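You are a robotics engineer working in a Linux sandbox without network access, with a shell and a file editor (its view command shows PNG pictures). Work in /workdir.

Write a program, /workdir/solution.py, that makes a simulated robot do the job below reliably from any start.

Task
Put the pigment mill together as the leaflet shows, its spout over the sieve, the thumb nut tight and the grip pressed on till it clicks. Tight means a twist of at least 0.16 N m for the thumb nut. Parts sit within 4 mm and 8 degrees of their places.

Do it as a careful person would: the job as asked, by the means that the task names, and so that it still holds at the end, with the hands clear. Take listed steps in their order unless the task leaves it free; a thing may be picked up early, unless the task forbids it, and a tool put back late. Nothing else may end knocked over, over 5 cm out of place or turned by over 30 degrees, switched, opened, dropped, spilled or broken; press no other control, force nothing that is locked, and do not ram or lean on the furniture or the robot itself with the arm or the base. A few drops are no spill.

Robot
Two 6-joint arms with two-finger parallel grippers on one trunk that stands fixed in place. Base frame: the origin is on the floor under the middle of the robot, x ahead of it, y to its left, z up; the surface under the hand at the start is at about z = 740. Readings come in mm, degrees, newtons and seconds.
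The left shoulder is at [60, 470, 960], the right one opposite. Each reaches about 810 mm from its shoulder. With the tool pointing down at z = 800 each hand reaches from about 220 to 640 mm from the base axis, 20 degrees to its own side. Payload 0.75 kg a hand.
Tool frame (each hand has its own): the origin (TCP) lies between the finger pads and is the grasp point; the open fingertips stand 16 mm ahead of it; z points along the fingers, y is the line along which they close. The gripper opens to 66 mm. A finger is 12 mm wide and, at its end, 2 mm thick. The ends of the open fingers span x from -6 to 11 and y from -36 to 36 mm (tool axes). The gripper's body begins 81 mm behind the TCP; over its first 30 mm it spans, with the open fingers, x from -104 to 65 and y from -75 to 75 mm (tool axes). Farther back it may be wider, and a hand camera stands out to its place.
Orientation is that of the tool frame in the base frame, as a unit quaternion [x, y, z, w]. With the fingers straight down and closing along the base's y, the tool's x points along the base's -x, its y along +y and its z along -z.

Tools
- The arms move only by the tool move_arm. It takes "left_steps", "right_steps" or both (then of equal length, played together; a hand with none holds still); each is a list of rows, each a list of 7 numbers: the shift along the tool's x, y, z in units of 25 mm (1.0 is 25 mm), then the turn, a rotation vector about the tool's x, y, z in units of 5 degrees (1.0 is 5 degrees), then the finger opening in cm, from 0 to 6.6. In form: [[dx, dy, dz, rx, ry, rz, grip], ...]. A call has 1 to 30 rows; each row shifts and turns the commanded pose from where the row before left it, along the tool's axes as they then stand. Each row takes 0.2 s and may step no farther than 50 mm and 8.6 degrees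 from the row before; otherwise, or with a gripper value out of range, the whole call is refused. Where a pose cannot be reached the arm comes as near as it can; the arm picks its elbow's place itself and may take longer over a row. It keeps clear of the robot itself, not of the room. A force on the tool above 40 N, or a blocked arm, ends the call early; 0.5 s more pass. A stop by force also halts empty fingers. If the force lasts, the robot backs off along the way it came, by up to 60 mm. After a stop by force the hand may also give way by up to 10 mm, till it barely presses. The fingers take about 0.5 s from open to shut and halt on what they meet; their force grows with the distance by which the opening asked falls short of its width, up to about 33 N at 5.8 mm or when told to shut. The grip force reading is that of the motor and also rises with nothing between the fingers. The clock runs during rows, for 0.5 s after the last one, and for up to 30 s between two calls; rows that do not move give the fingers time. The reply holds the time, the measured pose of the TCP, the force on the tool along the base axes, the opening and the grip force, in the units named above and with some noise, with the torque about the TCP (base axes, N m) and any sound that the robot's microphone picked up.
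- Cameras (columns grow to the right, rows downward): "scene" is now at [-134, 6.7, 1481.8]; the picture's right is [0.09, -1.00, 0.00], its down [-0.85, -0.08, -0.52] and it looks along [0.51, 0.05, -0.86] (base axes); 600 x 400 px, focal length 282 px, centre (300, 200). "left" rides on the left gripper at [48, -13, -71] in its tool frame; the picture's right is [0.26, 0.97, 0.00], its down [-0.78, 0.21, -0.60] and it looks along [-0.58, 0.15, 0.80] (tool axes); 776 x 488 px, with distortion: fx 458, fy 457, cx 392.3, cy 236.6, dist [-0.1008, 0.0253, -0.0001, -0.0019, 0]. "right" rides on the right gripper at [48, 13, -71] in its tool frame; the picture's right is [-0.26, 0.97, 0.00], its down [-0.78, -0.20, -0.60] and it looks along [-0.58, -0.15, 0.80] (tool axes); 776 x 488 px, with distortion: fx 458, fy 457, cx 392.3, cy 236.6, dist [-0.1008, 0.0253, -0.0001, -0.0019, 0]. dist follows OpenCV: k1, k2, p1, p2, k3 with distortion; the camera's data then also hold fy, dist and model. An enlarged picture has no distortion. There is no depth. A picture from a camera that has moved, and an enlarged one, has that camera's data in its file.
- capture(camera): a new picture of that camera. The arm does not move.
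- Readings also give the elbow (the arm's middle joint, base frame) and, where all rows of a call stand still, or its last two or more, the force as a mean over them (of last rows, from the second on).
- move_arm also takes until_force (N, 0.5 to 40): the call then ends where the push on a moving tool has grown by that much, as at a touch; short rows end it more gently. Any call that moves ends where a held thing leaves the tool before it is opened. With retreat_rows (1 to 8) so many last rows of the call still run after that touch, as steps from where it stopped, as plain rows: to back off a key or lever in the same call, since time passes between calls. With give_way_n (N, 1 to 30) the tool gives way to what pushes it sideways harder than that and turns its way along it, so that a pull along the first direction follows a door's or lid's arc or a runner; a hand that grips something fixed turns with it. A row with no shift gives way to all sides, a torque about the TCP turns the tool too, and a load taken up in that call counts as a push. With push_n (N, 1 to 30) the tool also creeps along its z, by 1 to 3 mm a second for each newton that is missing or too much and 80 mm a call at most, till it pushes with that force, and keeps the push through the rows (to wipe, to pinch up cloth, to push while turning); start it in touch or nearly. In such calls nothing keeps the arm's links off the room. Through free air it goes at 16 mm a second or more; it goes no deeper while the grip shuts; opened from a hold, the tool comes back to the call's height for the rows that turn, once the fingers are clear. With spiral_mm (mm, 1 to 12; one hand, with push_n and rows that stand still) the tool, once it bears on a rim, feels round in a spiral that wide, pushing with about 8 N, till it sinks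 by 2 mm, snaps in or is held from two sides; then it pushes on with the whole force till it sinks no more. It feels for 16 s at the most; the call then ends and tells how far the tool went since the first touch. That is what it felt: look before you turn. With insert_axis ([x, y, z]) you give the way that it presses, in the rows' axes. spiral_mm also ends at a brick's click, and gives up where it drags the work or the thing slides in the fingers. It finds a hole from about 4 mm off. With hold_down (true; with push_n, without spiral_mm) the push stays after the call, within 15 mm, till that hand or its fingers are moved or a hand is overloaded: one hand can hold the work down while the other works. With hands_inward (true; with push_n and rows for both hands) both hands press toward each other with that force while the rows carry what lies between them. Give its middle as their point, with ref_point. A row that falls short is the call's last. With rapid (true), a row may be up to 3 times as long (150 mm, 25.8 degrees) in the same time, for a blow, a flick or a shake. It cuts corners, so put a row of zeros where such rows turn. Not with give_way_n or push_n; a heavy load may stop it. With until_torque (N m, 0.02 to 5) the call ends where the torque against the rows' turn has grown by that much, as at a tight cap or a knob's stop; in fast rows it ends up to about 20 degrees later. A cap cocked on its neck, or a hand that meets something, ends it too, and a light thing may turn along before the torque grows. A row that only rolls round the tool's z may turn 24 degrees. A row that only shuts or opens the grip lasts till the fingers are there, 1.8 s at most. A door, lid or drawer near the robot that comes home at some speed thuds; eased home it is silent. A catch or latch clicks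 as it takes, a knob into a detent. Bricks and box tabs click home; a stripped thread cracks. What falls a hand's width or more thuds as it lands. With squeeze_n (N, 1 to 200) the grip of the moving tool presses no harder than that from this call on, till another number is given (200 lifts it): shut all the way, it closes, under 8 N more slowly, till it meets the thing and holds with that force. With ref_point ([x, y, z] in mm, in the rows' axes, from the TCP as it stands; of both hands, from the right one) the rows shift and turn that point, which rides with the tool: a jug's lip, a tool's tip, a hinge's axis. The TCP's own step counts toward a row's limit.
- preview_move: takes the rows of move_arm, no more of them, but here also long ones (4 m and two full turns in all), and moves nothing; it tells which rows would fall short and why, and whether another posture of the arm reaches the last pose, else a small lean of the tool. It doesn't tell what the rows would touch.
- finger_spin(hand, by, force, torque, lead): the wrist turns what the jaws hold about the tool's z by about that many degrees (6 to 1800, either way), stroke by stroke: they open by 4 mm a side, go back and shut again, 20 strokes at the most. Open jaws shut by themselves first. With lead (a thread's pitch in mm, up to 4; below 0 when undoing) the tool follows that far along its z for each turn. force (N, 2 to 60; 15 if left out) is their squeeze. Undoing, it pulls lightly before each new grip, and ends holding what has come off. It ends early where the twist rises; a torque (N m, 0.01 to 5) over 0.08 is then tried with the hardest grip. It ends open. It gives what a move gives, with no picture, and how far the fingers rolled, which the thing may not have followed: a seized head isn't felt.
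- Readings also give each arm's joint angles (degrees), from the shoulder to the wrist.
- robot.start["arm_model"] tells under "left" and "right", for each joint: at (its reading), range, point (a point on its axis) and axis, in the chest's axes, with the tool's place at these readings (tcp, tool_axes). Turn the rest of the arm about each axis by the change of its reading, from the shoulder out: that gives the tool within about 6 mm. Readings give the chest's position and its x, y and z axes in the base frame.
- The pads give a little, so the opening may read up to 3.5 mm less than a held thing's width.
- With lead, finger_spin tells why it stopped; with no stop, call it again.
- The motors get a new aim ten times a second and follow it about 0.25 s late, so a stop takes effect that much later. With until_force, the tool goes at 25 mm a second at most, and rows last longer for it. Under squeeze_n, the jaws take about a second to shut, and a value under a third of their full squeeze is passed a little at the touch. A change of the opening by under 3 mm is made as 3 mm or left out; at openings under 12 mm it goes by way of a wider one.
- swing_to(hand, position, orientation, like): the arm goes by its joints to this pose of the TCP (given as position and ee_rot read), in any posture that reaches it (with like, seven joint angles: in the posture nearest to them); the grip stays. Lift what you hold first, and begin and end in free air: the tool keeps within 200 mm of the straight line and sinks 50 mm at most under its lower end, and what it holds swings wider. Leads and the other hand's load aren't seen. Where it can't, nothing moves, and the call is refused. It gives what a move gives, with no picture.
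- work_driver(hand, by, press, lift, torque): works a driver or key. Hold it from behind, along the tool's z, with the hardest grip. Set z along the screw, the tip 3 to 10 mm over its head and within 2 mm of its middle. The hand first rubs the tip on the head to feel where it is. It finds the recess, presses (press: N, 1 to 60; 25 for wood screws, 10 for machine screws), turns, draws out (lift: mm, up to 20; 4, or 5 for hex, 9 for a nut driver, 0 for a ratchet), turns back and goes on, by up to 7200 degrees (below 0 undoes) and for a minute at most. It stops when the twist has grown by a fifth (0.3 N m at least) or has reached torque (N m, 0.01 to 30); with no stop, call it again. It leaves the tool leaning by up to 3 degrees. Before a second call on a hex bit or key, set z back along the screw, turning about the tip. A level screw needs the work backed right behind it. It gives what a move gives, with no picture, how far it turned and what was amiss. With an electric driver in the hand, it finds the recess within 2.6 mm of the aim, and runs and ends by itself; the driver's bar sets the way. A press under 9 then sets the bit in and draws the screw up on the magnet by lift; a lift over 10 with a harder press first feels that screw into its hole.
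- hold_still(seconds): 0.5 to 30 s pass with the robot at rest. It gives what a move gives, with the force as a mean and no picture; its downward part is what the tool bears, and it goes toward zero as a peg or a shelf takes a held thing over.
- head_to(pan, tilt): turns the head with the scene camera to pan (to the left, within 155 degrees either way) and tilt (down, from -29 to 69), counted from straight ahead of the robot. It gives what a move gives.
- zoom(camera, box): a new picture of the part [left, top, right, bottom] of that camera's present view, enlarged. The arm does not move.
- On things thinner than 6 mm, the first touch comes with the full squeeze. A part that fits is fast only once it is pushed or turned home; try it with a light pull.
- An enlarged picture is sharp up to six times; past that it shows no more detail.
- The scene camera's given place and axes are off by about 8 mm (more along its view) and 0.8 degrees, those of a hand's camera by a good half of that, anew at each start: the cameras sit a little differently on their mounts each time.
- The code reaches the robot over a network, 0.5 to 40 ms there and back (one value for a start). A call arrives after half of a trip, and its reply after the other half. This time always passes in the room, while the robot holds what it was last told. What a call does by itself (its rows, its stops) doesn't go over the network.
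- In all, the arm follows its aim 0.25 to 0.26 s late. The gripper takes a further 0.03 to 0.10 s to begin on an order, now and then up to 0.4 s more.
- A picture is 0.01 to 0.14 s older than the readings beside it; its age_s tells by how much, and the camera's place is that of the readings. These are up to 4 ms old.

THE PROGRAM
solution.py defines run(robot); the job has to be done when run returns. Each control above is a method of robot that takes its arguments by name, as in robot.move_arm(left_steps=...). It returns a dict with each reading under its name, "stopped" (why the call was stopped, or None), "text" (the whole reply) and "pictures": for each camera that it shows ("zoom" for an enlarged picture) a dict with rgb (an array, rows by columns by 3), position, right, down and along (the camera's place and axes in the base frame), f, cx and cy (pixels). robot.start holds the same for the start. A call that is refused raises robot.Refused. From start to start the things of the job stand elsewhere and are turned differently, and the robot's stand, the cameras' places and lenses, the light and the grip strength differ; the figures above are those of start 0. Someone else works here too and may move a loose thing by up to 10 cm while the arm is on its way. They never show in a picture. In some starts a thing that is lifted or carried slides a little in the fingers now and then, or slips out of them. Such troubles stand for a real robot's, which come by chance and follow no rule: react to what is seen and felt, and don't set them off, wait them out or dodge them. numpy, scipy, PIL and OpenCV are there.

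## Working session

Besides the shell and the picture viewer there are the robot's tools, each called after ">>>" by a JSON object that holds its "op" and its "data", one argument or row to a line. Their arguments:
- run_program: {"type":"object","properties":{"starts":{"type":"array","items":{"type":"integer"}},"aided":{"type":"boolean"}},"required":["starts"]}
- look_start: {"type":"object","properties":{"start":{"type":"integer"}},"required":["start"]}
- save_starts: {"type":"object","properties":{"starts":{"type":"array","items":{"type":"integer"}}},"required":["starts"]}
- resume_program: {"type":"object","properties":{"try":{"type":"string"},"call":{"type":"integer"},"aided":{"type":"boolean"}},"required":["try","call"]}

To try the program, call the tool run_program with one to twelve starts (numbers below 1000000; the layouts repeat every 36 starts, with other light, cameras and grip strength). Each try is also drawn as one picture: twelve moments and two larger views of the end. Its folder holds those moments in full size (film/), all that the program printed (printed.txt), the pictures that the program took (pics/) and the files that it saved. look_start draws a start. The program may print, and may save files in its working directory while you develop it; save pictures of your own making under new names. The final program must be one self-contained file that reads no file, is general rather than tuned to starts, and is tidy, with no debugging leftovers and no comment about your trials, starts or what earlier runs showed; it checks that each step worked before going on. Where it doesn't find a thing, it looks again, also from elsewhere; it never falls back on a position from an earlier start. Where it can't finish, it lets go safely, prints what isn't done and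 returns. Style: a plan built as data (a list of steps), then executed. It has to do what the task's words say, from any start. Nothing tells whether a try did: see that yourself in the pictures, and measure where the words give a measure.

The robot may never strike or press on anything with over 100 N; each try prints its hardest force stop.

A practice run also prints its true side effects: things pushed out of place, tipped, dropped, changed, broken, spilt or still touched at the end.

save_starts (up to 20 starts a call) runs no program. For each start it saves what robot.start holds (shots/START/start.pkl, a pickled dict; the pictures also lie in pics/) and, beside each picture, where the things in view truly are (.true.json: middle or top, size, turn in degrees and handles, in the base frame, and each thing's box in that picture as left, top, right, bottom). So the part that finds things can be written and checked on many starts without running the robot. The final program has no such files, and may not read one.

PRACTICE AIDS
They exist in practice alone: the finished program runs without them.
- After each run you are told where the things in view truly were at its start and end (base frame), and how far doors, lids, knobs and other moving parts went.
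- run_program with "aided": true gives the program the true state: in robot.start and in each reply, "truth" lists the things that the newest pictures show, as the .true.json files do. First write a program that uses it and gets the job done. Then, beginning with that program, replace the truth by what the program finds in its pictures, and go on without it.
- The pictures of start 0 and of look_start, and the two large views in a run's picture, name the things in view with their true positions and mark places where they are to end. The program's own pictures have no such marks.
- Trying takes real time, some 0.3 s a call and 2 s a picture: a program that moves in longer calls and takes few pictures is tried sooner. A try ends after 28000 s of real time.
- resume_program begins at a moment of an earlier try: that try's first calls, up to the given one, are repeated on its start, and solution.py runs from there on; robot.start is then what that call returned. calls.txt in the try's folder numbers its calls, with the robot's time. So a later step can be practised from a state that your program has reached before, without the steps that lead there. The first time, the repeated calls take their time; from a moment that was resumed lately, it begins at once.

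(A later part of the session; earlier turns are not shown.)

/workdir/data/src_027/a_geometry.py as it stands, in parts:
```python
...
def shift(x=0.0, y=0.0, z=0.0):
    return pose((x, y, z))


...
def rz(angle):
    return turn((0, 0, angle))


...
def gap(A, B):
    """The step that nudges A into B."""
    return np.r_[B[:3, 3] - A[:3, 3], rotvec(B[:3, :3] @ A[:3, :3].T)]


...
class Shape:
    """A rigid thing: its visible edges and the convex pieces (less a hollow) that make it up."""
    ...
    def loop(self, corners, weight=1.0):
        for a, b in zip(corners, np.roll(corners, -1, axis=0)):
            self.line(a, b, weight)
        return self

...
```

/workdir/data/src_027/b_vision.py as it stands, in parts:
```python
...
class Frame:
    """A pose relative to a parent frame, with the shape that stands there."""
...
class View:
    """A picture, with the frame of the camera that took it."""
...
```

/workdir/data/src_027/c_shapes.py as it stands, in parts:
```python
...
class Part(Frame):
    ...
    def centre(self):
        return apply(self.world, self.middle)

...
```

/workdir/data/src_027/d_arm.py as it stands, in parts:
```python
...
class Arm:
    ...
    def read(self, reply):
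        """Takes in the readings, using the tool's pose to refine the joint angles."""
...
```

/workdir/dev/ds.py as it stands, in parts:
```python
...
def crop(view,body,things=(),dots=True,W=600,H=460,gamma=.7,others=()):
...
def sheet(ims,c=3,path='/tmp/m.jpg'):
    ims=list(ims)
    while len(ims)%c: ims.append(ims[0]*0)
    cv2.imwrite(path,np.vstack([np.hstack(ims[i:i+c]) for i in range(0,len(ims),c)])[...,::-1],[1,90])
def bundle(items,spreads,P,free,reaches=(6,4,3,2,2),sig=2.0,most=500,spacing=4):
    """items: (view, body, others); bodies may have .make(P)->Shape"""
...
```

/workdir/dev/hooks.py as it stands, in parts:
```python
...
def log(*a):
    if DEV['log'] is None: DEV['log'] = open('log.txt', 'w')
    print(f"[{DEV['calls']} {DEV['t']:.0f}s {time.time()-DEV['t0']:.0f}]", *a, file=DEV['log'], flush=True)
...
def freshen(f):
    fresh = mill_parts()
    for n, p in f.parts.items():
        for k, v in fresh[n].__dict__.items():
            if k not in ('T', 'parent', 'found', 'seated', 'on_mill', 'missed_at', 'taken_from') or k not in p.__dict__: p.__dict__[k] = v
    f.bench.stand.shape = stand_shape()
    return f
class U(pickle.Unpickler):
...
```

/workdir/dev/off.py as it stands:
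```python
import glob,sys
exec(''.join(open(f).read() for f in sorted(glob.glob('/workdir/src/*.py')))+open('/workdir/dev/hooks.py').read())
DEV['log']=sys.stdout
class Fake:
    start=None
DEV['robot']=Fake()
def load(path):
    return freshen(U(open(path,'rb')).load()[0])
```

View /tmp/m.jpg

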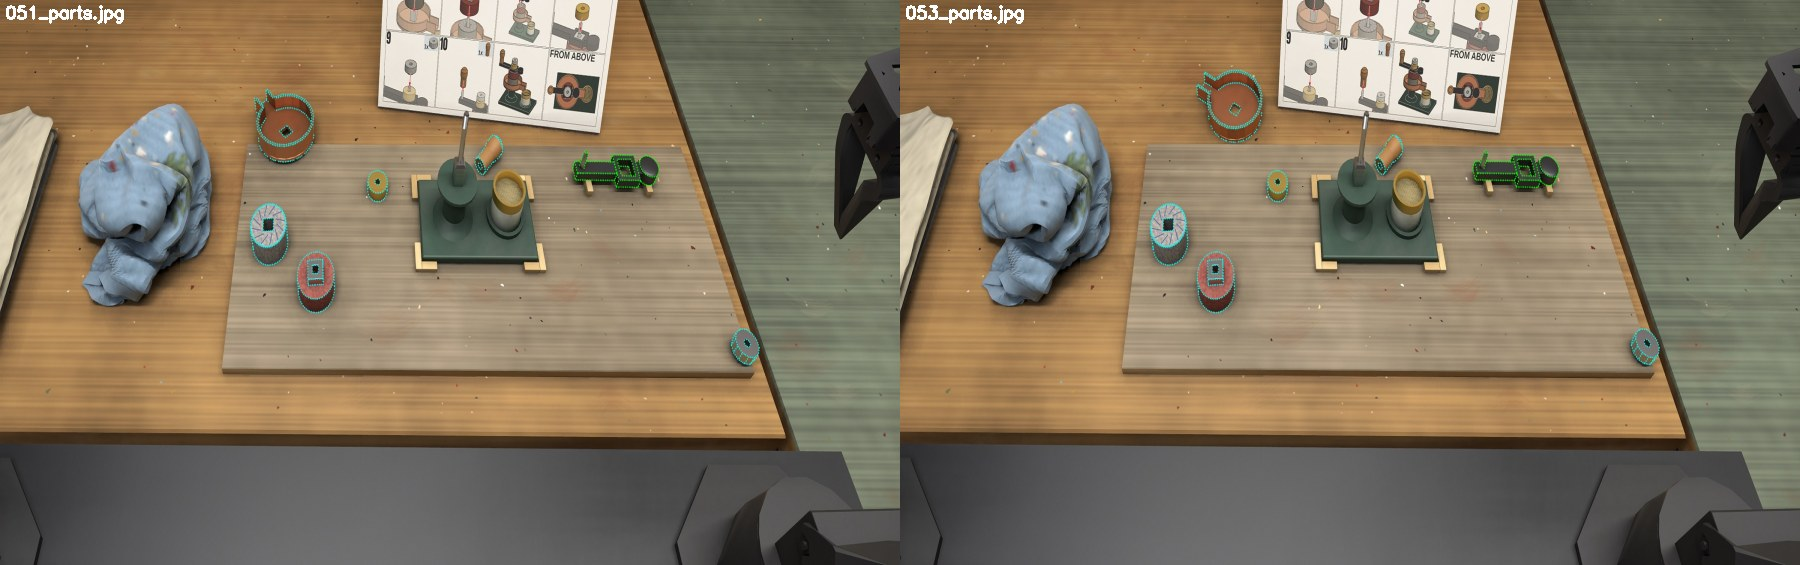

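```bash
cd /workdir && grep -h -B2 "is not where it was\|lies otherwise" runs/02[3-7]*/log.txt | grep -v "^--" | cut -c1-190 | grep -v TROUBLE | head -60; cat dev/dry.py; cat dev/ds.py
```

```text
[218 304s 437] #61 spot bed stone 0.17 [ 8.17 32.75  1.19 -3.06 -1.51 -4.16]
[218 304s 437]    true [-175.   71.   16.] yaw 16 tilt 0 | mine [-138.7    80.05   16.87] yaw 11.9 tilt 3.6
[369 526s 1137] #106 spot pan 0.14 [29.32 -3.42 -1.67  2.15 -2.42 -0.53]
[369 526s 1137]    true [-435. -326. -740.] yaw 22 tilt 180 | mine [-439.32 -364.35  389.23] yaw -157.3 tilt 58.3
[157 279s 493] #38 spot sieve 0.42 [ -2.8  -22.62   0.68   0.3    1.61   1.5 ]
[157 279s 493]    true [ 87. -84.  18.] yaw -36 tilt 28 | mine [ 202.51 -245.62   15.65] yaw 179.7 tilt 101.3
[187 355s 593] #40 spot sieve 0.18 [ -1.68  31.9   12.87   3.85  -3.53 -85.17]
[187 355s 593]    true [ 87. -84.  18.] yaw -36 tilt 28 | mine [425.36 -85.22  25.85] yaw 2.9 tilt 87.7
[206 393s 652] #42 spot sieve 0.44 [-10.91   2.7   11.55  -3.12  -0.03  -0.26]
[206 393s 652]    true [ 87. -84.  18.] yaw -36 tilt 28 | mine [441.68  64.5   25.81] yaw -90.3 tilt 99.7
[236 473s 773] #44 spot sieve 0.16 [-10.95   3.26   0.39  -0.08   4.27  -0.69]
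[236 473s 773]    true [ 87. -84.  18.] yaw -36 tilt 28 | mine [-300.22 -186.78   25.51] yaw 179.6 tilt 95.0
[89 138s 298] #16 spot cup 0.17 [ -4.58 -30.07   2.67  -3.09  -2.19  -0.  ]
[89 138s 298]    true [377. -17.  17.] yaw -10 tilt 0 | mine [330.62 -29.22  18.8 ] yaw 89.9 tilt 3.7
[438 590s 1045] #140 spot collar 0.16 [ 18.9  -20.86   1.11  -0.21  -2.41   0.02]
[438 590s 1045]    true [-103.  -17.    7.] yaw 65 tilt 0 | mine [-87.09 -50.19   7.92] yaw 89.5 tilt 2.0
[89 135s 298] #16 spot cup 0.09 [ 5.53 14.86  0.18  0.03  0.46 -0.  ]
[89 135s 298]    true [292. -29.  17.] yaw -9 tilt 0 | mine [315.55 -71.16  16.44] yaw 89.6 tilt 0.7
[129 162s 277] #21 spot cup 0.16 [ 44.38  18.47  31.25  75.24 -75.06 -65.14]
[129 162s 277]    true [ 313. -114.   17.] yaw 166 tilt 0 | mine [336.07  -3.9   28.24] yaw 0.1 tilt 98.2
[119 190s 349] #21 spot cup 0.17 [  5.24  27.46  25.33  68.46 -70.24 -70.45]
[119 190s 349]    true [308. -75.  17.] yaw 14 tilt 0 | mine [284.57 -32.14  24.83] yaw -1.8 tilt 89.9
[369 463s 688] #107 spot runner stone 0.19 [ 42.55  -3.74  -0.63 -12.72   2.23   0.08]
[369 463s 688]    true [-254.  217.    5.] yaw -38 tilt 0 | mine [-232.26  195.28    3.63] yaw -34.7 tilt 12.7
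[524 769s 1127] #196 spot thumb nut 0.48 [ 31.77   1.06  13.91 -56.54 -76.31  57.54]
[524 769s 1127]    true [ 105. -276. -744.] yaw -16 tilt 0 | mine [ 105.66 -252.51    2.08] yaw 0.2 tilt 89.7
[206 328s 494] #61 spot pan 0.25 [  14.65  -19.81    4.9    -5.76    2.96 -119.11]
[206 328s 494]    true [-680. -462. -741.] yaw 113 tilt 0 | mine [-102.25 -234.57    4.32] yaw 0.3 tilt 5.4
[196 236s 395] #52 spot pan 0.13 [ -20.09   14.64    4.81  -11.22   -5.35 -121.07]
[196 236s 395]    true [-216.  192.   -1.] yaw 150 tilt 0 | mine [-296.65  123.17   13.47] yaw 10.5 tilt 2.3
[77 138s 263] #16 spot cup 0.11 [  -3.73   13.5    25.34    1.43 -124.57 -128.63]
[77 138s 263]    true [354.   7.  17.] yaw -12 tilt 0 | mine [299.97 -80.93  25.38] yaw -88.9 tilt 88.2
# dry run of the plan with perfect arms and sight: python3 dev/dry.py seed N mode
exec(open('/workdir/dev/off.py').read())
import io
CK=sorted(glob.glob('runs/02[56]_start*/ck_3.pkl')); seed=int(sys.argv[1]); N=int(sys.argv[2]); mode=sys.argv[3]
ST=[(474,-200),(474,-50),(474,0),(474,50),(474,150),(524,-50),(524,0),(524,50),(574,0),(574,50),(524,100),(474,-100),(474,100),(474,-150),(524,-100),(524,150)]
if mode=='far': ST=[(574,y) for y in range(-200,151,50)]+[(524,-200),(524,-150)]
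WARN=[]
def follow(self,path,rest=0,learn=True,**o):
    if not all(within_reach(q) for q in path[-1:]): raise Trouble(f"the {self.name} arm cannot reach that")
    if len(path):
        P=np.vstack([self.q,path]); j=np.abs(np.diff(P,axis=0)).max()
        who=[fr.name for fr in traceback.extract_stack() if fr.filename=='<string>'][-3:-1]
        if j>26: WARN.append(f'jump {j:.0f} {who}')
        if not all(within_reach(q) for q in path): WARN.append(f'limit {who} {P[np.argmin([within_reach(q) for q in P])].round()}')
        self.q=np.array(path[-1]); self.tool.T=self.tool_at(self.q)
    self.width=max(self.opening,(self.held or DEV['part']).width-1.5) if self.opening==0 and (self.held or DEV['part']) else self.opening
    for fi,s in zip(self.fingers,(-1,1)): fi.T=shift(y=s*self.width/2)
    DEV['last']={self.name+'_ft_torque':0,self.name+'_force':0}
    if self.push>16: self.link.clicks+=1
    return {'stopped':None}
Arm.follow=follow; Arm.take_stock=lambda s:None
def measure(s,arm,part,rough=False):
    for o in s.parts.values():
        if o.seated and o is not part: s.bench.set_seated(o)
    if part.name=='thumb nut' and arm.held is None and s.bench.height(part)>4 and s.bench.height(part)<6: part.T=lifted(part.T,3)
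    return 1.0
Fitter.measure=measure; Fitter.see_in_hand=lambda *a:1.0
def spot(s,arm,part,r): DEV['part']=part
Fitter.spot=spot
def locate(s,part): DEV['part']=part; s.bench.park_both(); part.found=True
Fitter.locate=locate
def drop(p,x,y,R):
    p.parent=None; p.T=pose((x,y,900))@R@pose(-p.middle)
    pts=apply(inv(b.board.world),apply(p.T,p.shape.skin)); g=ground(pts)
    p.T=lifted(p.T,-(pts[:,2]-g).min()); return np.ptp(g)
def checkpoint(*a): pass
for case in range(seed,seed+N):
    rng=np.random.default_rng(case); DEV['log']=io.StringIO(); DEV['part']=None; WARN.clear(); t0=time.time()
    f=load(CK[rng.integers(len(CK))]); b=f.bench; f.link.clicks=0
    for a in f.arms: a.trim=np.eye(4); a.q=PARKED.copy(); a.tool.T=a.tool_at(a.q)
    sx,sy=ST[rng.integers(len(ST))]; b.board.T=b.stand.T=shift(sx+rng.normal(0,3),sy+40+rng.normal(0,3),752)@rz(-90)
    for p in f.parts.values(): p.found=p.seated=p.on_mill=False
    for n in ['crank']+[n for n in f.parts if n!='crank']:
        p=f.parts[n]; pos=rng.random() if mode=='odd' else 1
        while True:
            left=n in('pan','bed stone','runner stone','collar')
            x=sx+(rng.uniform(30,130) if n=='pan' else rng.uniform(-140,160) if left else rng.uniform(-230,175)); y=sy+(rng.uniform(140,420) if left else rng.uniform(-470,50))
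            R=rz(rng.uniform(0,360))
            if n=='crank': x,y,R=sx+65,sy-270,rz(-90)
            elif n=='grip' or (pos<.25 and n not in('pan','sieve')): R=R@rx(85 if n=='grip' else 90)@rz(rng.uniform(0,360))
            elif pos<.35 and n!='pan': R=R@rx(180)
            e=drop(p,x,y,R)
            if n=='crank' or (e==0 and 240<x<715 and min(norm(np.array([x-60,y-s])) for s in(-470,470))<655 and clearance(apply(p.T,p.shape.skin)[None],np.zeros(len(p.shape.skin)),[t for t in b.obstacles(p)[2:] if t is not b.board])[0]>18): break
        p.found=True
    places={n:(p.centre.round().tolist(),round(lean(p.T))) for n,p in f.parts.items()}
    out=io.StringIO(); so=sys.stdout; sys.stdout=out; TRIES=2
    execute(f,PLAN[3:]); sys.stdout=so; L=DEV['log'].getvalue()
    print(case,(sx,sy),f'{time.time()-t0:.0f}s','routes',L.count('] route'),'shoves',L.count('] shove'),'OK' if 'put together' in out.getvalue() else 'FAIL',*sorted(set(WARN)),flush=True)
    for l in L.split('\n'):
        if 'TROUBLE' in l: print('    ',re.sub(r'<.*?object at \w+>','',l)[:200],[v for n,v in places.items() if n in l])
    open(f'/tmp/dry{case}.txt','w').write(L)
exec(open('/workdir/dev/off.py').read())
from scipy.spatial import cKDTree
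def mkview(s,frame=None):
    rgb,f,c,d=s['view']
    return View(dict(rgb=rgb,f=f[0],fy=f[1],cx=c[0]+.5,cy=c[1]+.5,dist=d),frame or Frame(s['cam']))
FS={s:finger_shape(s) for s in(-1,1)}
def arm_bodies(s):
    out=[]
    for side,T,w in s['arms']:
        sh=Shape()
        for b in hand_boxes(side): sh.solid(box(*b))
        t=Frame(T,shape=sh); out+=[t]+[Frame(shift(y=k*w/2),t,FS[k]) for k in(-1,1)]
    return out
def crop(view,body,things=(),dots=True,W=600,H=460,gamma=.7,others=()):
    px=outline(view,body,things,spacing=3,most=900)[1]
    allp=view.pixels(apply(body.world,body.shape.corners)); lo,hi=np.clip(allp.min(0),0,view.size),np.clip(allp.max(0),0,view.size)
    c=(lo+hi)/2; k=min(W/((hi-lo)[0]*1.1+10),H/((hi-lo)[1]*1.1+10))
    M=np.array([[k,0,W/2-k*c[0]],[0,k,H/2-k*c[1]]])
    im=cv2.warpAffine(np.ascontiguousarray(view.rgb),M,(W,H),flags=cv2.INTER_CUBIC); im=(255*(im/255)**gamma).astype(np.uint8)
    if dots:
        for b,col in [(body,(0,255,0))]+[(o,(0,255,255)) for o in others]:
            for p in outline(view,b,things,spacing=12/k,most=900)[1]@M[:,:2].T+M[:,2]: cv2.circle(im,tuple(np.round(p*8).astype(int).tolist()),9,col,-1,cv2.LINE_AA,3)
    return im
def sheet(ims,c=3,path='/tmp/m.jpg'):
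    ims=list(ims)
    while len(ims)%c: ims.append(ims[0]*0)
    cv2.imwrite(path,np.vstack([np.hstack(ims[i:i+c]) for i in range(0,len(ims),c)])[...,::-1],[1,90])
def bundle(items,spreads,P,free,reaches=(6,4,3,2,2),sig=2.0,most=500,spacing=4):
    """items: (view, body, others); bodies may have .make(P)->Shape"""
    loose=list(spreads); n=6*len(loose); m=len(free); P0=dict(P); exp=[f.T for f in loose]; index={id(f):i for i,f in enumerate(loose)}
    stiff=np.r_[np.concatenate([np.repeat(s,6//len(s)) for s in spreads.values()]),np.full(m,sig)]**-2.
    for reach in reaches:
        cache={}
        def shp(mk,k=None):
            if (mk,k) not in cache: cache[mk,k]=mk(P if k is None else {**P,k:P[k]+0.1})
            return cache[mk,k]
        for v,b,o in items:
            for x in [b,*o]:
                if hasattr(x,'make'): x.shape=shp(x.make)
        terms=[]
        for v,b,o in items:
            own,px,nm,w=outline(v,b,o,spacing,most)
            if len(own)<4: terms.append(None); continue
            pts=apply(b.world,own)
            slope=np.stack([((v.pixels(pts+0.01*d)-px)*nm).sum(1) for d in np.eye(3)],1)*100
            idx=[];cols=[]
            for f in set(b.chain()+v.frame.chain()):
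                sg=(f in b.chain())-(f in v.frame.chain())
                if sg and id(f) in index:
                    i=index[id(f)]; ax=np.eye(3) if f.parent is None else f.parent.world[:3,:3]
                    cols.append(sg*np.c_[slope@ax,np.radians(np.cross(pts-f.world[:3,3],slope))@ax]); idx+=range(6*i,6*i+6)
            if hasattr(b,'make'):
                eye=apply(inv(b.world),v.frame.world[:3,3])
                E0,T0,_=b.shape.edges(eye); t0=T0[cKDTree(E0).query(own)[1]]
                for j,k in enumerate(free):
                    E,T,_=shp(b.make,k).edges(eye)
                    if E.shape==E0.shape and np.allclose(E,E0): continue
                    dd,ii=cKDTree(np.c_[E,T*3]).query(np.c_[own,t0*3])
                    d=E[ii]-own; tt=T[ii]+t0; tt/=norm(tt,axis=1)[:,None]; d-=tt*(d*tt).sum(1)[:,None]
                    d=np.where((dd<0.6)[:,None],d,0)
                    cols.append(((d@b.world[:3,:3].T)*slope).sum(1)[:,None]/0.1); idx.append(n+j)
            terms.append((np.array(idx),np.hstack(cols),w,*edge_peaks(v,px,nm,reach)) if cols else None)
        drift=np.r_[np.concatenate([gap(T,f.T) for T,f in zip(exp,loose)]),[P[k]-P0[k] for k in free]]
        step=np.zeros(n+m)
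        for width in np.geomspace(0.6*reach,max(0.2*reach,0.55),7):
            H,g,sc=np.diag(stiff),-stiff*drift,[]
            for t in terms:
                if t is None: sc.append(np.nan); continue
                idx,J,w,pl,st=t
                miss=pl-(J@step[idx])[:,None]; pull=st**2*np.exp(-.5*(miss/width)**2)
                tr=w[:,None]*pull/(pull.sum(1,keepdims=True)+.15)/(1+width**2)
                H[np.ix_(idx,idx)]+=J.T@(J*tr.sum(1)[:,None]); g[idx]+=J.T@(tr*pl).sum(1)
                sc.append((st*np.exp(-.5*miss**2)).max(1)@w/w.sum())
            step=np.linalg.solve(H,g)
        sd=np.sqrt(np.diag(inv(H)))
        for i,f in enumerate(loose): f.T=nudge(f.T,step[6*i:6*i+6])
        for j,k in enumerate(free): P[k]+=step[n+j]
    print('score',np.nanmean(sc).round(3),' '.join(f'{k}={P[k]:.2f}({sd[n+j]:.2f})' for j,k in enumerate(free)))
    for v,b,o in items:
        if hasattr(b,'make'): b.shape=b.make(P)
    return np.array(sc)
```

```bash
cd /workdir && cat src/a_geometry.py | sed -n 1,256p; ls runs/027_start80/pics | head -14; sed -n 9,14p runs/027_start80/calls.txt | cut -c1-200
```

```text
import itertools
import re
from collections import namedtuple

import cv2
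import numpy as np
from scipy.ndimage import maximum_filter, median_filter
from scipy.optimize import least_squares
from scipy.sparse.csgraph import dijkstra
from scipy.spatial import ConvexHull
from scipy.spatial.transform import Rotation

# ----------------------------------------------------------------------------
# Poses: 4 x 4 matrices, lengths in mm, angles in degrees
# ----------------------------------------------------------------------------

UP = np.array([0.0, 0.0, 1.0])
norm = np.linalg.norm
inv = np.linalg.inv


def unit(v):
    return np.asarray(v, float) / max(norm(v), 1e-12)


def wrap(angle, period=360.0):
    return (angle + period / 2) % period - period / 2


def pose(p=(0, 0, 0), R=None):
    T = np.eye(4)
    T[:3, 3] = p
    if R is not None:
        T[:3, :3] = R
    return T


def shift(x=0.0, y=0.0, z=0.0):
    return pose((x, y, z))


def turn(vector):
    """Pure rotation by a rotation vector."""
    return pose(R=cv2.Rodrigues(np.radians(np.asarray(vector, float)))[0])


def rx(angle):
    return turn((angle, 0, 0))


def ry(angle):
    return turn((0, angle, 0))


def rz(angle):
    return turn((0, 0, angle))


def rotvec(R):
    return Rotation.from_matrix(R[:3, :3]).as_rotvec(degrees=True)


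def apply(T, points):
    return np.asarray(points, float) @ T[:3, :3].T + T[:3, 3]


def nudge(T, step):
    """T shifted by step[:3] and turned about its own origin by step[3:], in outer axes."""
    return pose(T[:3, 3] + step[:3], turn(step[3:])[:3, :3] @ T[:3, :3])


def gap(A, B):
    """The step that nudges A into B."""
    return np.r_[B[:3, 3] - A[:3, 3], rotvec(B[:3, :3] @ A[:3, :3].T)]


def lifted(T, height):
    return shift(z=height) @ T


def heading(v):
    return np.degrees(np.arctan2(v[1], v[0]))


def angle_between(a, b):
    return np.degrees(np.arccos(np.clip(unit(a) @ unit(b), -1, 1)))


def lean(T):
    return angle_between(T[:3, 2], UP)


def turn_onto(a, b):
    """The smallest rotation that takes direction a to direction b."""
    return turn(unit(np.cross(a, b)) * angle_between(a, b))


def twist(T):
    """A pose's turn about its z axis, once that is set upright."""
    return heading((turn_onto(T[:3, 2], UP) @ T)[:3, 0])


def polygon(radius, sides, phase=0.0):
    a = np.radians(phase) + np.arange(sides) * 2 * np.pi / sides
    return radius * np.c_[np.cos(a), np.sin(a)]


def rectangle(x0, x1, y0, y1):
    return np.array([[x0, y0], [x1, y0], [x1, y1], [x0, y1]], float)


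def square(side):
    return rectangle(-side / 2, side / 2, -side / 2, side / 2)


def at_height(outline, z):
    return np.c_[outline, np.full(len(outline), float(z))]


def half_spaces(points):
    planes = ConvexHull(points).equations
    return planes[np.unique(planes.round(4) + 0.0, axis=0, return_index=True)[1]]


class Shape:
    """A rigid thing: its visible edges and the convex pieces (less a hollow) that make it up."""

    SPACING = 0.6

    def __init__(self):
        self.points = np.zeros((0, 3))
        self.tangents = np.zeros((0, 3))
        self.weights = np.zeros(0)
        self.cones = []
        self.solids = []
        self.corners = np.zeros((0, 3))
        self.skin = np.zeros((0, 3))

    def _add(self, points, tangents, weight):
        self.points = np.vstack([self.points, points])
        self.tangents = np.vstack([self.tangents, tangents])
        self.weights = np.r_[self.weights, np.full(len(points), float(weight))]
        return self

    def line(self, a, b, weight=1.0):
        a, b = np.array(a, float), np.array(b, float)
        n = max(1, round(norm(b - a) / self.SPACING))
        t = (np.arange(n)[:, None] + 0.5) / n
        return self._add(a + t * (b - a), np.tile(unit(b - a), (n, 1)), weight)

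    def loop(self, corners, weight=1.0):
        for a, b in zip(corners, np.roll(corners, -1, axis=0)):
            self.line(a, b, weight)
        return self

    def circle(self, radius, z, centre=(0, 0), weight=1.0):
        ring = polygon(1.0, max(12, round(2 * np.pi * radius / self.SPACING)))
        return self._add(at_height(ring * radius + centre, z), at_height(ring[:, ::-1] * (-1, 1), 0), weight)

    def solid(self, corners, hollow=None):
        """A convex piece between two outlines with the same number of corners."""
        corners = np.asarray(corners, float)
        self.skin = np.vstack([self.skin, *np.linspace(*np.split(corners, 2), 5)])
        middle = (corners.min(0) + corners.max(0)) / 2
        self.solids.append((half_spaces(corners), None if hollow is None else half_spaces(hollow),
                            middle, norm(corners - middle, axis=1).max()))
        self.corners = np.vstack([self.corners, corners])
        return self

    def block(self, outline, z0, z1, hollow=None):
        return self.solid(np.vstack([at_height(outline, z0), at_height(outline, z1)]), hollow)

    def prism(self, outline, z0, z1, top=1.0, foot=1.0, sides=1.0, hollow=None):
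        """An upright prism; top, foot and sides weigh its edges."""
        if top:
            self.loop(at_height(outline, z1), top)
        if foot:
            self.loop(at_height(outline, z0), foot)
        for corner in outline if sides else ():
            self.line((*corner, z0), (*corner, z1), sides)
        return self.block(outline, z0, z1, hollow)

    def lathe(self, profile, rims, centre=(0, 0), hollow=None, weight=1.0):
        """A turned piece from (radius, z) pairs going up; rims weighs the circle at each pair."""
        for (radius, z), rim in zip(profile, rims):
            if rim:
                self.circle(radius, z, centre, rim)
        for (r0, z0), (r1, z1) in zip(profile, profile[1:]):
            if z1 > z0:
                if weight:
                    self.cones.append((np.array(centre, float), r0, z0, r1, z1, weight))
                self.solid(np.vstack([at_height(polygon(r0, 20) + centre, z0),
                                      at_height(polygon(r1, 20) + centre, z1)]), hollow)
        return self

    def edges(self, eye):
        """Edge points, tangents and weights for an eye given in the shape's own frame."""
        points, tangents, weights = [self.points], [self.tangents], [self.weights]
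        for centre, r0, z0, r1, z1, weight in self.cones:
            out = eye[:2] - centre
            cosine = (r0 + (r1 - r0) / (z1 - z0) * (eye[2] - z0)) / max(norm(out), 1e-6)
            if abs(cosine) >= 1:
                continue
            n = max(1, round((z1 - z0) / self.SPACING))
            t = (np.arange(n)[:, None] + 0.5) / n
            for side in (-1, 1):
                a = np.arctan2(out[1], out[0]) + side * np.arccos(cosine)
                d = np.array([np.cos(a), np.sin(a)])
                low, high = np.r_[centre + r0 * d, z0], np.r_[centre + r1 * d, z1]
                points.append(low + t * (high - low))
                tangents.append(np.tile(unit(high - low), (n, 1)))
                weights.append(np.full(n, weight))
        return np.vstack(points), np.vstack(tangents), np.concatenate(weights)

    def hides(self, eye, points, slack=0.35):
        """Which sight lines from the eye to the points pass through the shape (own frame)."""
        rays = points - eye
        length = norm(rays, axis=1)
        rays = rays / length[:, None]
        hidden = np.zeros(len(points), bool)

        def span(planes, d, grow):
            height = planes[:, :3] @ eye + planes[:, 3] - grow
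            rate = d @ planes[:, :3].T
            rate[np.abs(rate) < 1e-9] = 1e-9
            t = -height / rate
            return np.where(rate < 0, t, -np.inf).max(1), np.where(rate > 0, t, np.inf).min(1)

        for planes, hollow, middle, radius in self.solids:
            along = rays @ (middle - eye)
            near = np.flatnonzero(~hidden & (norm(middle - eye) ** 2 - along ** 2 < radius ** 2))
            if len(near):
                enter, leave = span(planes, rays[near], -slack)
                leave = np.minimum(leave, length[near])
                hit = (leave > enter) & (enter > 0)
                if hollow is not None:
                    first, last = span(hollow, rays[near], abs(slack))
                    hit &= (first > enter) | (last < leave)
                hidden[near] = hit
        return hidden

    def clearance(self, points):
        """A lower bound of each point's distance from the shape, below zero inside (own frame)."""
        least = np.full(len(points), np.inf)
        for planes, hollow, _, _ in self.solids:
            distance = (points @ planes[:, :3].T + planes[:, 3]).max(1)
            if hollow is not None:
                distance = np.maximum(distance, -(points @ hollow[:, :3].T + hollow[:, 3]).max(1))
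            least = np.minimum(least, distance)
        return least


def bore(outline, z0, z1):
    return np.vstack([at_height(outline, z0), at_height(outline, z1)])


000_left.json
000_left.png
000_right.json
000_right.png
000_scene.json
000_scene.png
010_scene.json
010_scene.png
011_zoom.json
011_zoom.png
012_zoom.json
012_zoom.png
013_zoom.json
013_zoom.png
9 12.8 s zoom
10 14.1 s zoom
11 14.1 s zoom
12 14.1 s zoom
13 14.1 s zoom
14 14.1 s zoom
```

```bash
cd /workdir && cat > /tmp/lf.py <<'E'
exec(open('/workdir/dev/ds.py').read())
import json
def wide(r):
    f,_,T=U(open(f'runs/{r}/ck_1.pkl','rb')).load(); f=freshen(f); w=f.lookout.wide
    rgb=cv2.imread(f'runs/{r}/pics/010_scene.png')[...,::-1]
    return f,T,View(dict(rgb=rgb,f=w.f[0],fy=w.f[1],cx=w.centre[0]+.5,cy=w.centre[1]+.5,dist=w.dist),w.frame)
def make(P):
    w,run,h,z0=P['w']/2,P['run'],P['h'],P['z0']
    return Shape().loop(np.array([(-w,0,z0),(w,0,z0),(w,run,h),(-w,run,h)],float))
if __name__=='__main__':
  P=dict(w=420,run=135,h=265,z0=1); items=[]; sp={}; ims=[]
  for r in ('027_start80','027_start52'):
    f,T,v=wide(r); t=T['mill leaflet']; st=np.array(T['mill stand']['centre'])+(0,40,0); c=np.array(t['centre'])-st
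    L=Frame(shift(-c[1],c[0],-12)@rz(t['yaw']+90)@shift(y=-96),f.bench.board,make(P)); L.make=make
    items.append((v,L,())); sp[L]=(10,10,.01,.01,.01,2); L.T0=L.T.copy()
    ims.append(cv2.resize(crop(v,L,W=600,H=460),(600,460)))
  bundle(items,sp,P,['w','run','h'],reaches=(14,10,8,6,4,3,2,2),sig=15)
  for v,L,_ in items: print(gap(L.T0,L.T),L.T[:3,3]); ims.append(crop(v,L))
  sheet(ims,2)
E
python3 /tmp/lf.py
```

```text
Traceback (most recent call last):
  File "/tmp/lf.py", line 16, in <module>
    ims.append(cv2.resize(crop(v,L,W=600,H=460),(600,460)))
                          ~~~~^^^^^^^^^^^^^^^^^
  File "<string>", line 16, in crop
ValueError: zero-size array to reduction operation minimum which has no identity
```

View /tmp/m.jpg

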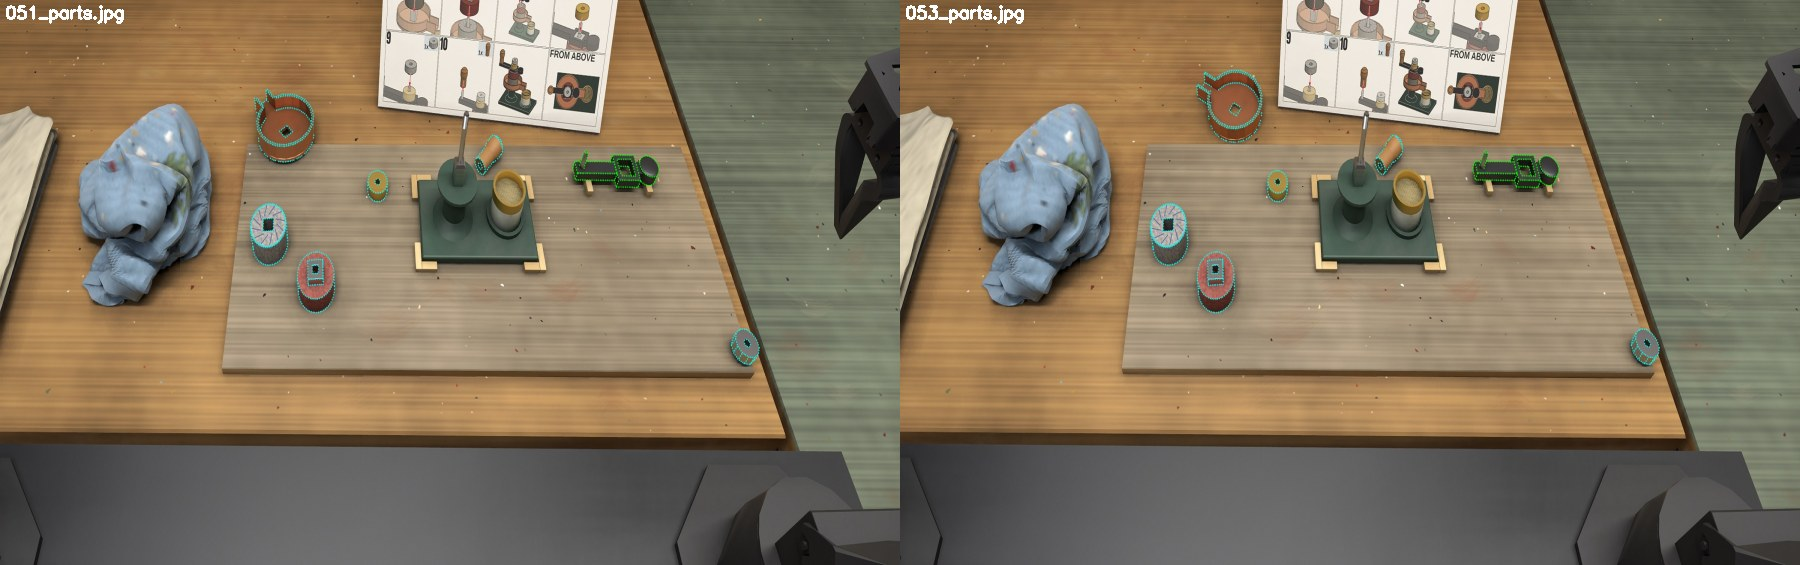

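```bash
cd /workdir && sed -i 's|    return Shape().loop(np.array(\[(-w,0,z0),(w,0,z0),(w,run,h),(-w,run,h)\],float))|    q=np.array([(-w,0,z0),(w,0,z0),(w,run,h),(-w,run,h)],float); return Shape().loop(q).solid(np.vstack([q,q+(0,2,-1)]))|' /tmp/lf.py && python3 /tmp/lf.py
```

```text
score 0.966 w=425.48(1.52) run=150.74(5.20) h=265.55(2.79)
[ 1.61  3.35 -0.   -0.    0.   -0.01] [ 88.57 172.88 -12.  ]
[ 0.77  3.1   0.   -0.   -0.    0.14] [ 53.44 143.12 -12.  ]
```

View /tmp/m.jpg

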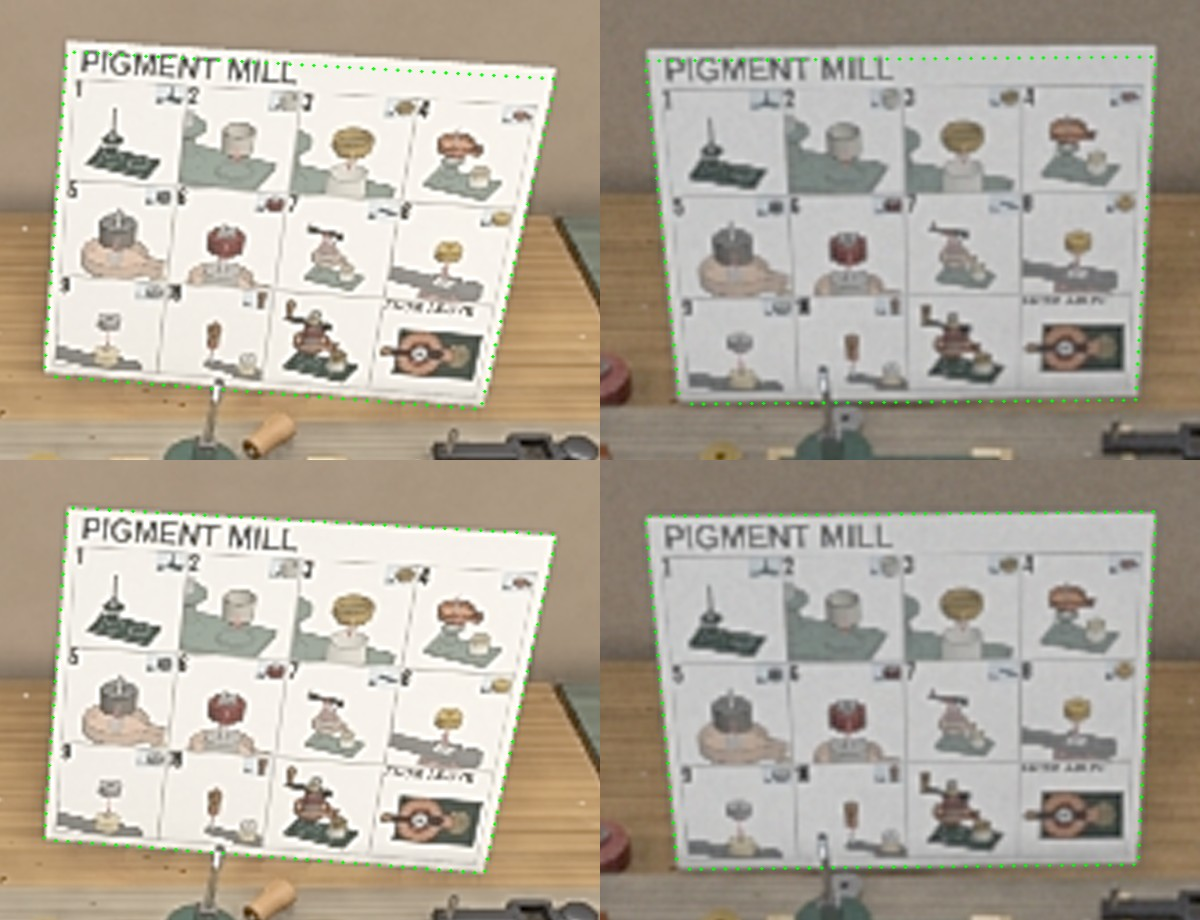

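```bash
cd /workdir && python3 - <<'E'
import glob,re,collections
picks=collections.Counter(); slips=collections.Counter()
for r in sorted(glob.glob('runs/02[2-7]*')):
    try: L=open(r+'/log.txt').read().split('\n')
    except: continue
    part=None; out=[]
    for l in L:
        m=re.search(r'\] route (.*?) [\d.]+ \[',l)
        if m: part=m.group(1)
        m=re.search(r'grasp (\w+) z \[(.*?)\]',l)
        if m: z=float(m.group(2).split()[2]); 
        m=re.search(r'\] width ([\d.]+)',l)
        if m: picks[part]+=1; w=float(m.group(1)); t0=int(l.split()[1][:-1])
        if 'REPLY' in l and 'left the tool' in l: slips[part]+=1; out.append(f"{part} z{z} w{w} +{int(l.split()[1][:-1])-t0}s")
        if 'has slid' in l: out.append(f'SLID {part} z{z} w{w}')
        m=re.search(r'hand (.*?) [\d.]+ \[(.*?)\]',l)
        if m and '#' in l:
            v=[float(x) for x in m.group(2).split()]
            if sum(x*x for x in v[:3])>9 or sum(x*x for x in v[3:])>49: out.append(f'moved {part} {[round(x) for x in v]}')
    print(r[5:],out)
print({k:(slips[k],picks[k]) for k in picks})
E
```

```text
022_start46 []
022_start47 []
022_start48 []
022_start49 []
022_start50 []
022_start51 []
022_start52 []
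022_start53 []
022_start54 []
022_start55 []
023_start37 ['moved pan [-6, 5, 3, 3, -2, -2]', 'moved pan [2, 4, 2, 8, 1, 4]', 'moved pan [2, 3, 2, 0, 2, 0]', 'moved pan [-8, 11, 0, 0, -1, -8]', 'moved pan [-3, 1, 1, -2, -2, -1]', 'moved pan [-2, -10, -1, 2, 1, 2]', 'moved pan [3, -2, -1, 2, 1, 1]', 'moved pan [4, -8, -3, -5, 1, -1]', 'moved pan [2, -1, 3, -3, 2, -1]', 'moved pan [-1, 2, 2, -5, -1, -3]', 'moved pan [-1, 1, 3, -4, 2, 1]', 'moved pan [7, 7, -2, -3, 4, 0]', 'moved pan [4, 1, -1, -3, 3, -1]']
023_start38 []
023_start40 ['bed stone z-0.79 w56.8 +6s', 'thumb nut z-0.72 w30.8 +7s']
023_start42 ['moved pan [0, 0, -4, -4, -5, 0]', 'moved pan [1, 1, -3, -4, -2, -1]', 'moved pan [-2, -1, 4, 4, 2, 3]', 'moved pan [-8, -2, -6, -1, -2, -5]', 'moved pan [-1, 0, 5, 11, -5, 2]', 'moved pan [-2, -3, 0, -3, 2, 4]', 'moved pan [3, 4, -3, 0, -6, -5]', 'moved pan [5, 2, -4, -5, 1, -7]', 'moved pan [-5, -2, 7, 8, 2, 6]', 'moved pan [-2, -1, 8, -4, -4, -1]', 'moved pan [4, -6, 8, 1, 1, -2]', 'moved pan [3, -1, 4, 1, 1, 3]', 'moved pan [-8, -4, -2, 2, 0, 2]', 'moved pan [-5, 3, -2, -2, -4, 0]', 'moved pan [2, 2, -3, -4, -8, -2]', 'moved pan [0, 5, -3, -8, -3, 0]', 'moved pan [0, -3, 4, 2, 3, -1]', 'moved pan [1, 0, -2, -8, -4, 3]', 'moved pan [2, -5, 2, 3, 0, 1]', 'moved pan [-1, 3, -3, -5, -1, -1]', 'moved pan [0, 4, 0, 0, 0, 0]', 'moved pan [-1, 1, 4, 0, 2, 0]']
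024_start37 []
024_start41 ['moved pan [2, 0, 4, 2, 7, -1]', 'moved runner stone [1, 0, -3, 0, 0, 0]', 'moved thumb nut [4, 0, -2, -2, 11, 0]']
024_start42 []
024_start44 ['moved cup [0, 0, 4, 0, 1, 0]']
025_start36 ['moved cup [-2, 0, -3, 0, 0, 0]']
025_start39 ['sieve z-0.99 w51.0 +7s']
025_start40 ['moved crank [-3, 0, 2, -1, -5, -1]']
025_start43 ['moved sieve [-4, 0, 6, 0, -3, 0]', 'moved bed stone [3, 0, 6, 0, -3, -1]', 'thumb nut z-0.88 w29.9 +2s']
025_start45 []
025_start46 []
025_start47 []
025_start48 ['cup z-0.93 w47.8 +6s']
025_start50 []
025_start52 []
025_start53 ['moved grip [0, 0, -3, 0, 2, -1]']
025_start55 ['moved thumb nut [0, 0, 2, 0, 8, 0]']
026_start36 ['moved bed stone [1, 0, 3, -3, 0, -4]', 'runner stone z-0.93 w56.8 +7s']
026_start38 []
026_start39 ['moved runner stone [-1, 0, -7, 0, -1, -8]', 'moved crank [-2, 0, 4, 1, -4, 1]']
026_start48 ['moved cup [-6, 2, 1, -6, -8, -3]', 'moved cup [0, 3, 9, -2, 4, -1]', 'moved cup [0, -5, 6, 9, 2, 4]']
026_start49 ['moved grip [0, -2, 15, 1, -7, -2]', 'moved grip [-3, 0, 6, -1, -6, 1]', 'moved crank [-3, 0, 2, 0, -4, 0]']
026_start50 []
026_start51 []
026_start52 ['moved bed stone [1, 0, 3, -1, -1, -2]', 'moved crank [0, 0, 3, 1, 4, 0]', 'moved crank [0, 0, 3, 0, -4, 0]']
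026_start54 ['moved cup [-5, 7, -5, -5, 2, -3]', 'moved cup [3, 0, 0, 1, 5, 0]', 'moved cup [-1, 3, 8, -3, -2, -1]']
026_start79 ['moved grip [5, 2, 3, 1, 1, -4]', 'moved cup [0, 0, -3, 0, 0, 0]', 'moved sieve [3, 2, -1, -1, 0, 1]', 'moved pan [2, 0, 3, 2, 7, -1]', 'moved crank [-3, 0, 4, 1, -3, 0]']
027_start50 []
027_start51 []
027_start52 ['thumb nut z-0.8 w30.4 +2s', 'moved cup [0, 0, 7, 0, 9, 0]', 'runner stone z-0.71 w57.3 +6s', 'runner stone z-0.86 w54.6 +3s', 'runner stone z-0.79 w55.0 +7s', 'moved runner stone [0, 0, 4, 0, 5, 0]']
027_start73 ['runner stone z-0.7 w56.0 +2s', 'moved crank [0, 1, 2, -1, 7, -2]']
027_start77 []
027_start80 []
027_start81 []
027_start82 []
027_start83 []
027_start89 ['moved grip [0, 0, -5, 0, 3, -1]']
{'cup': (1, 43), 'sieve': (1, 39), 'pan': (0, 41), 'bed stone': (1, 36), 'runner stone': (5, 39), 'crank': (0, 48), 'collar': (0, 35), 'thumb nut': (3, 42), 'grip': (0, 48)}
```

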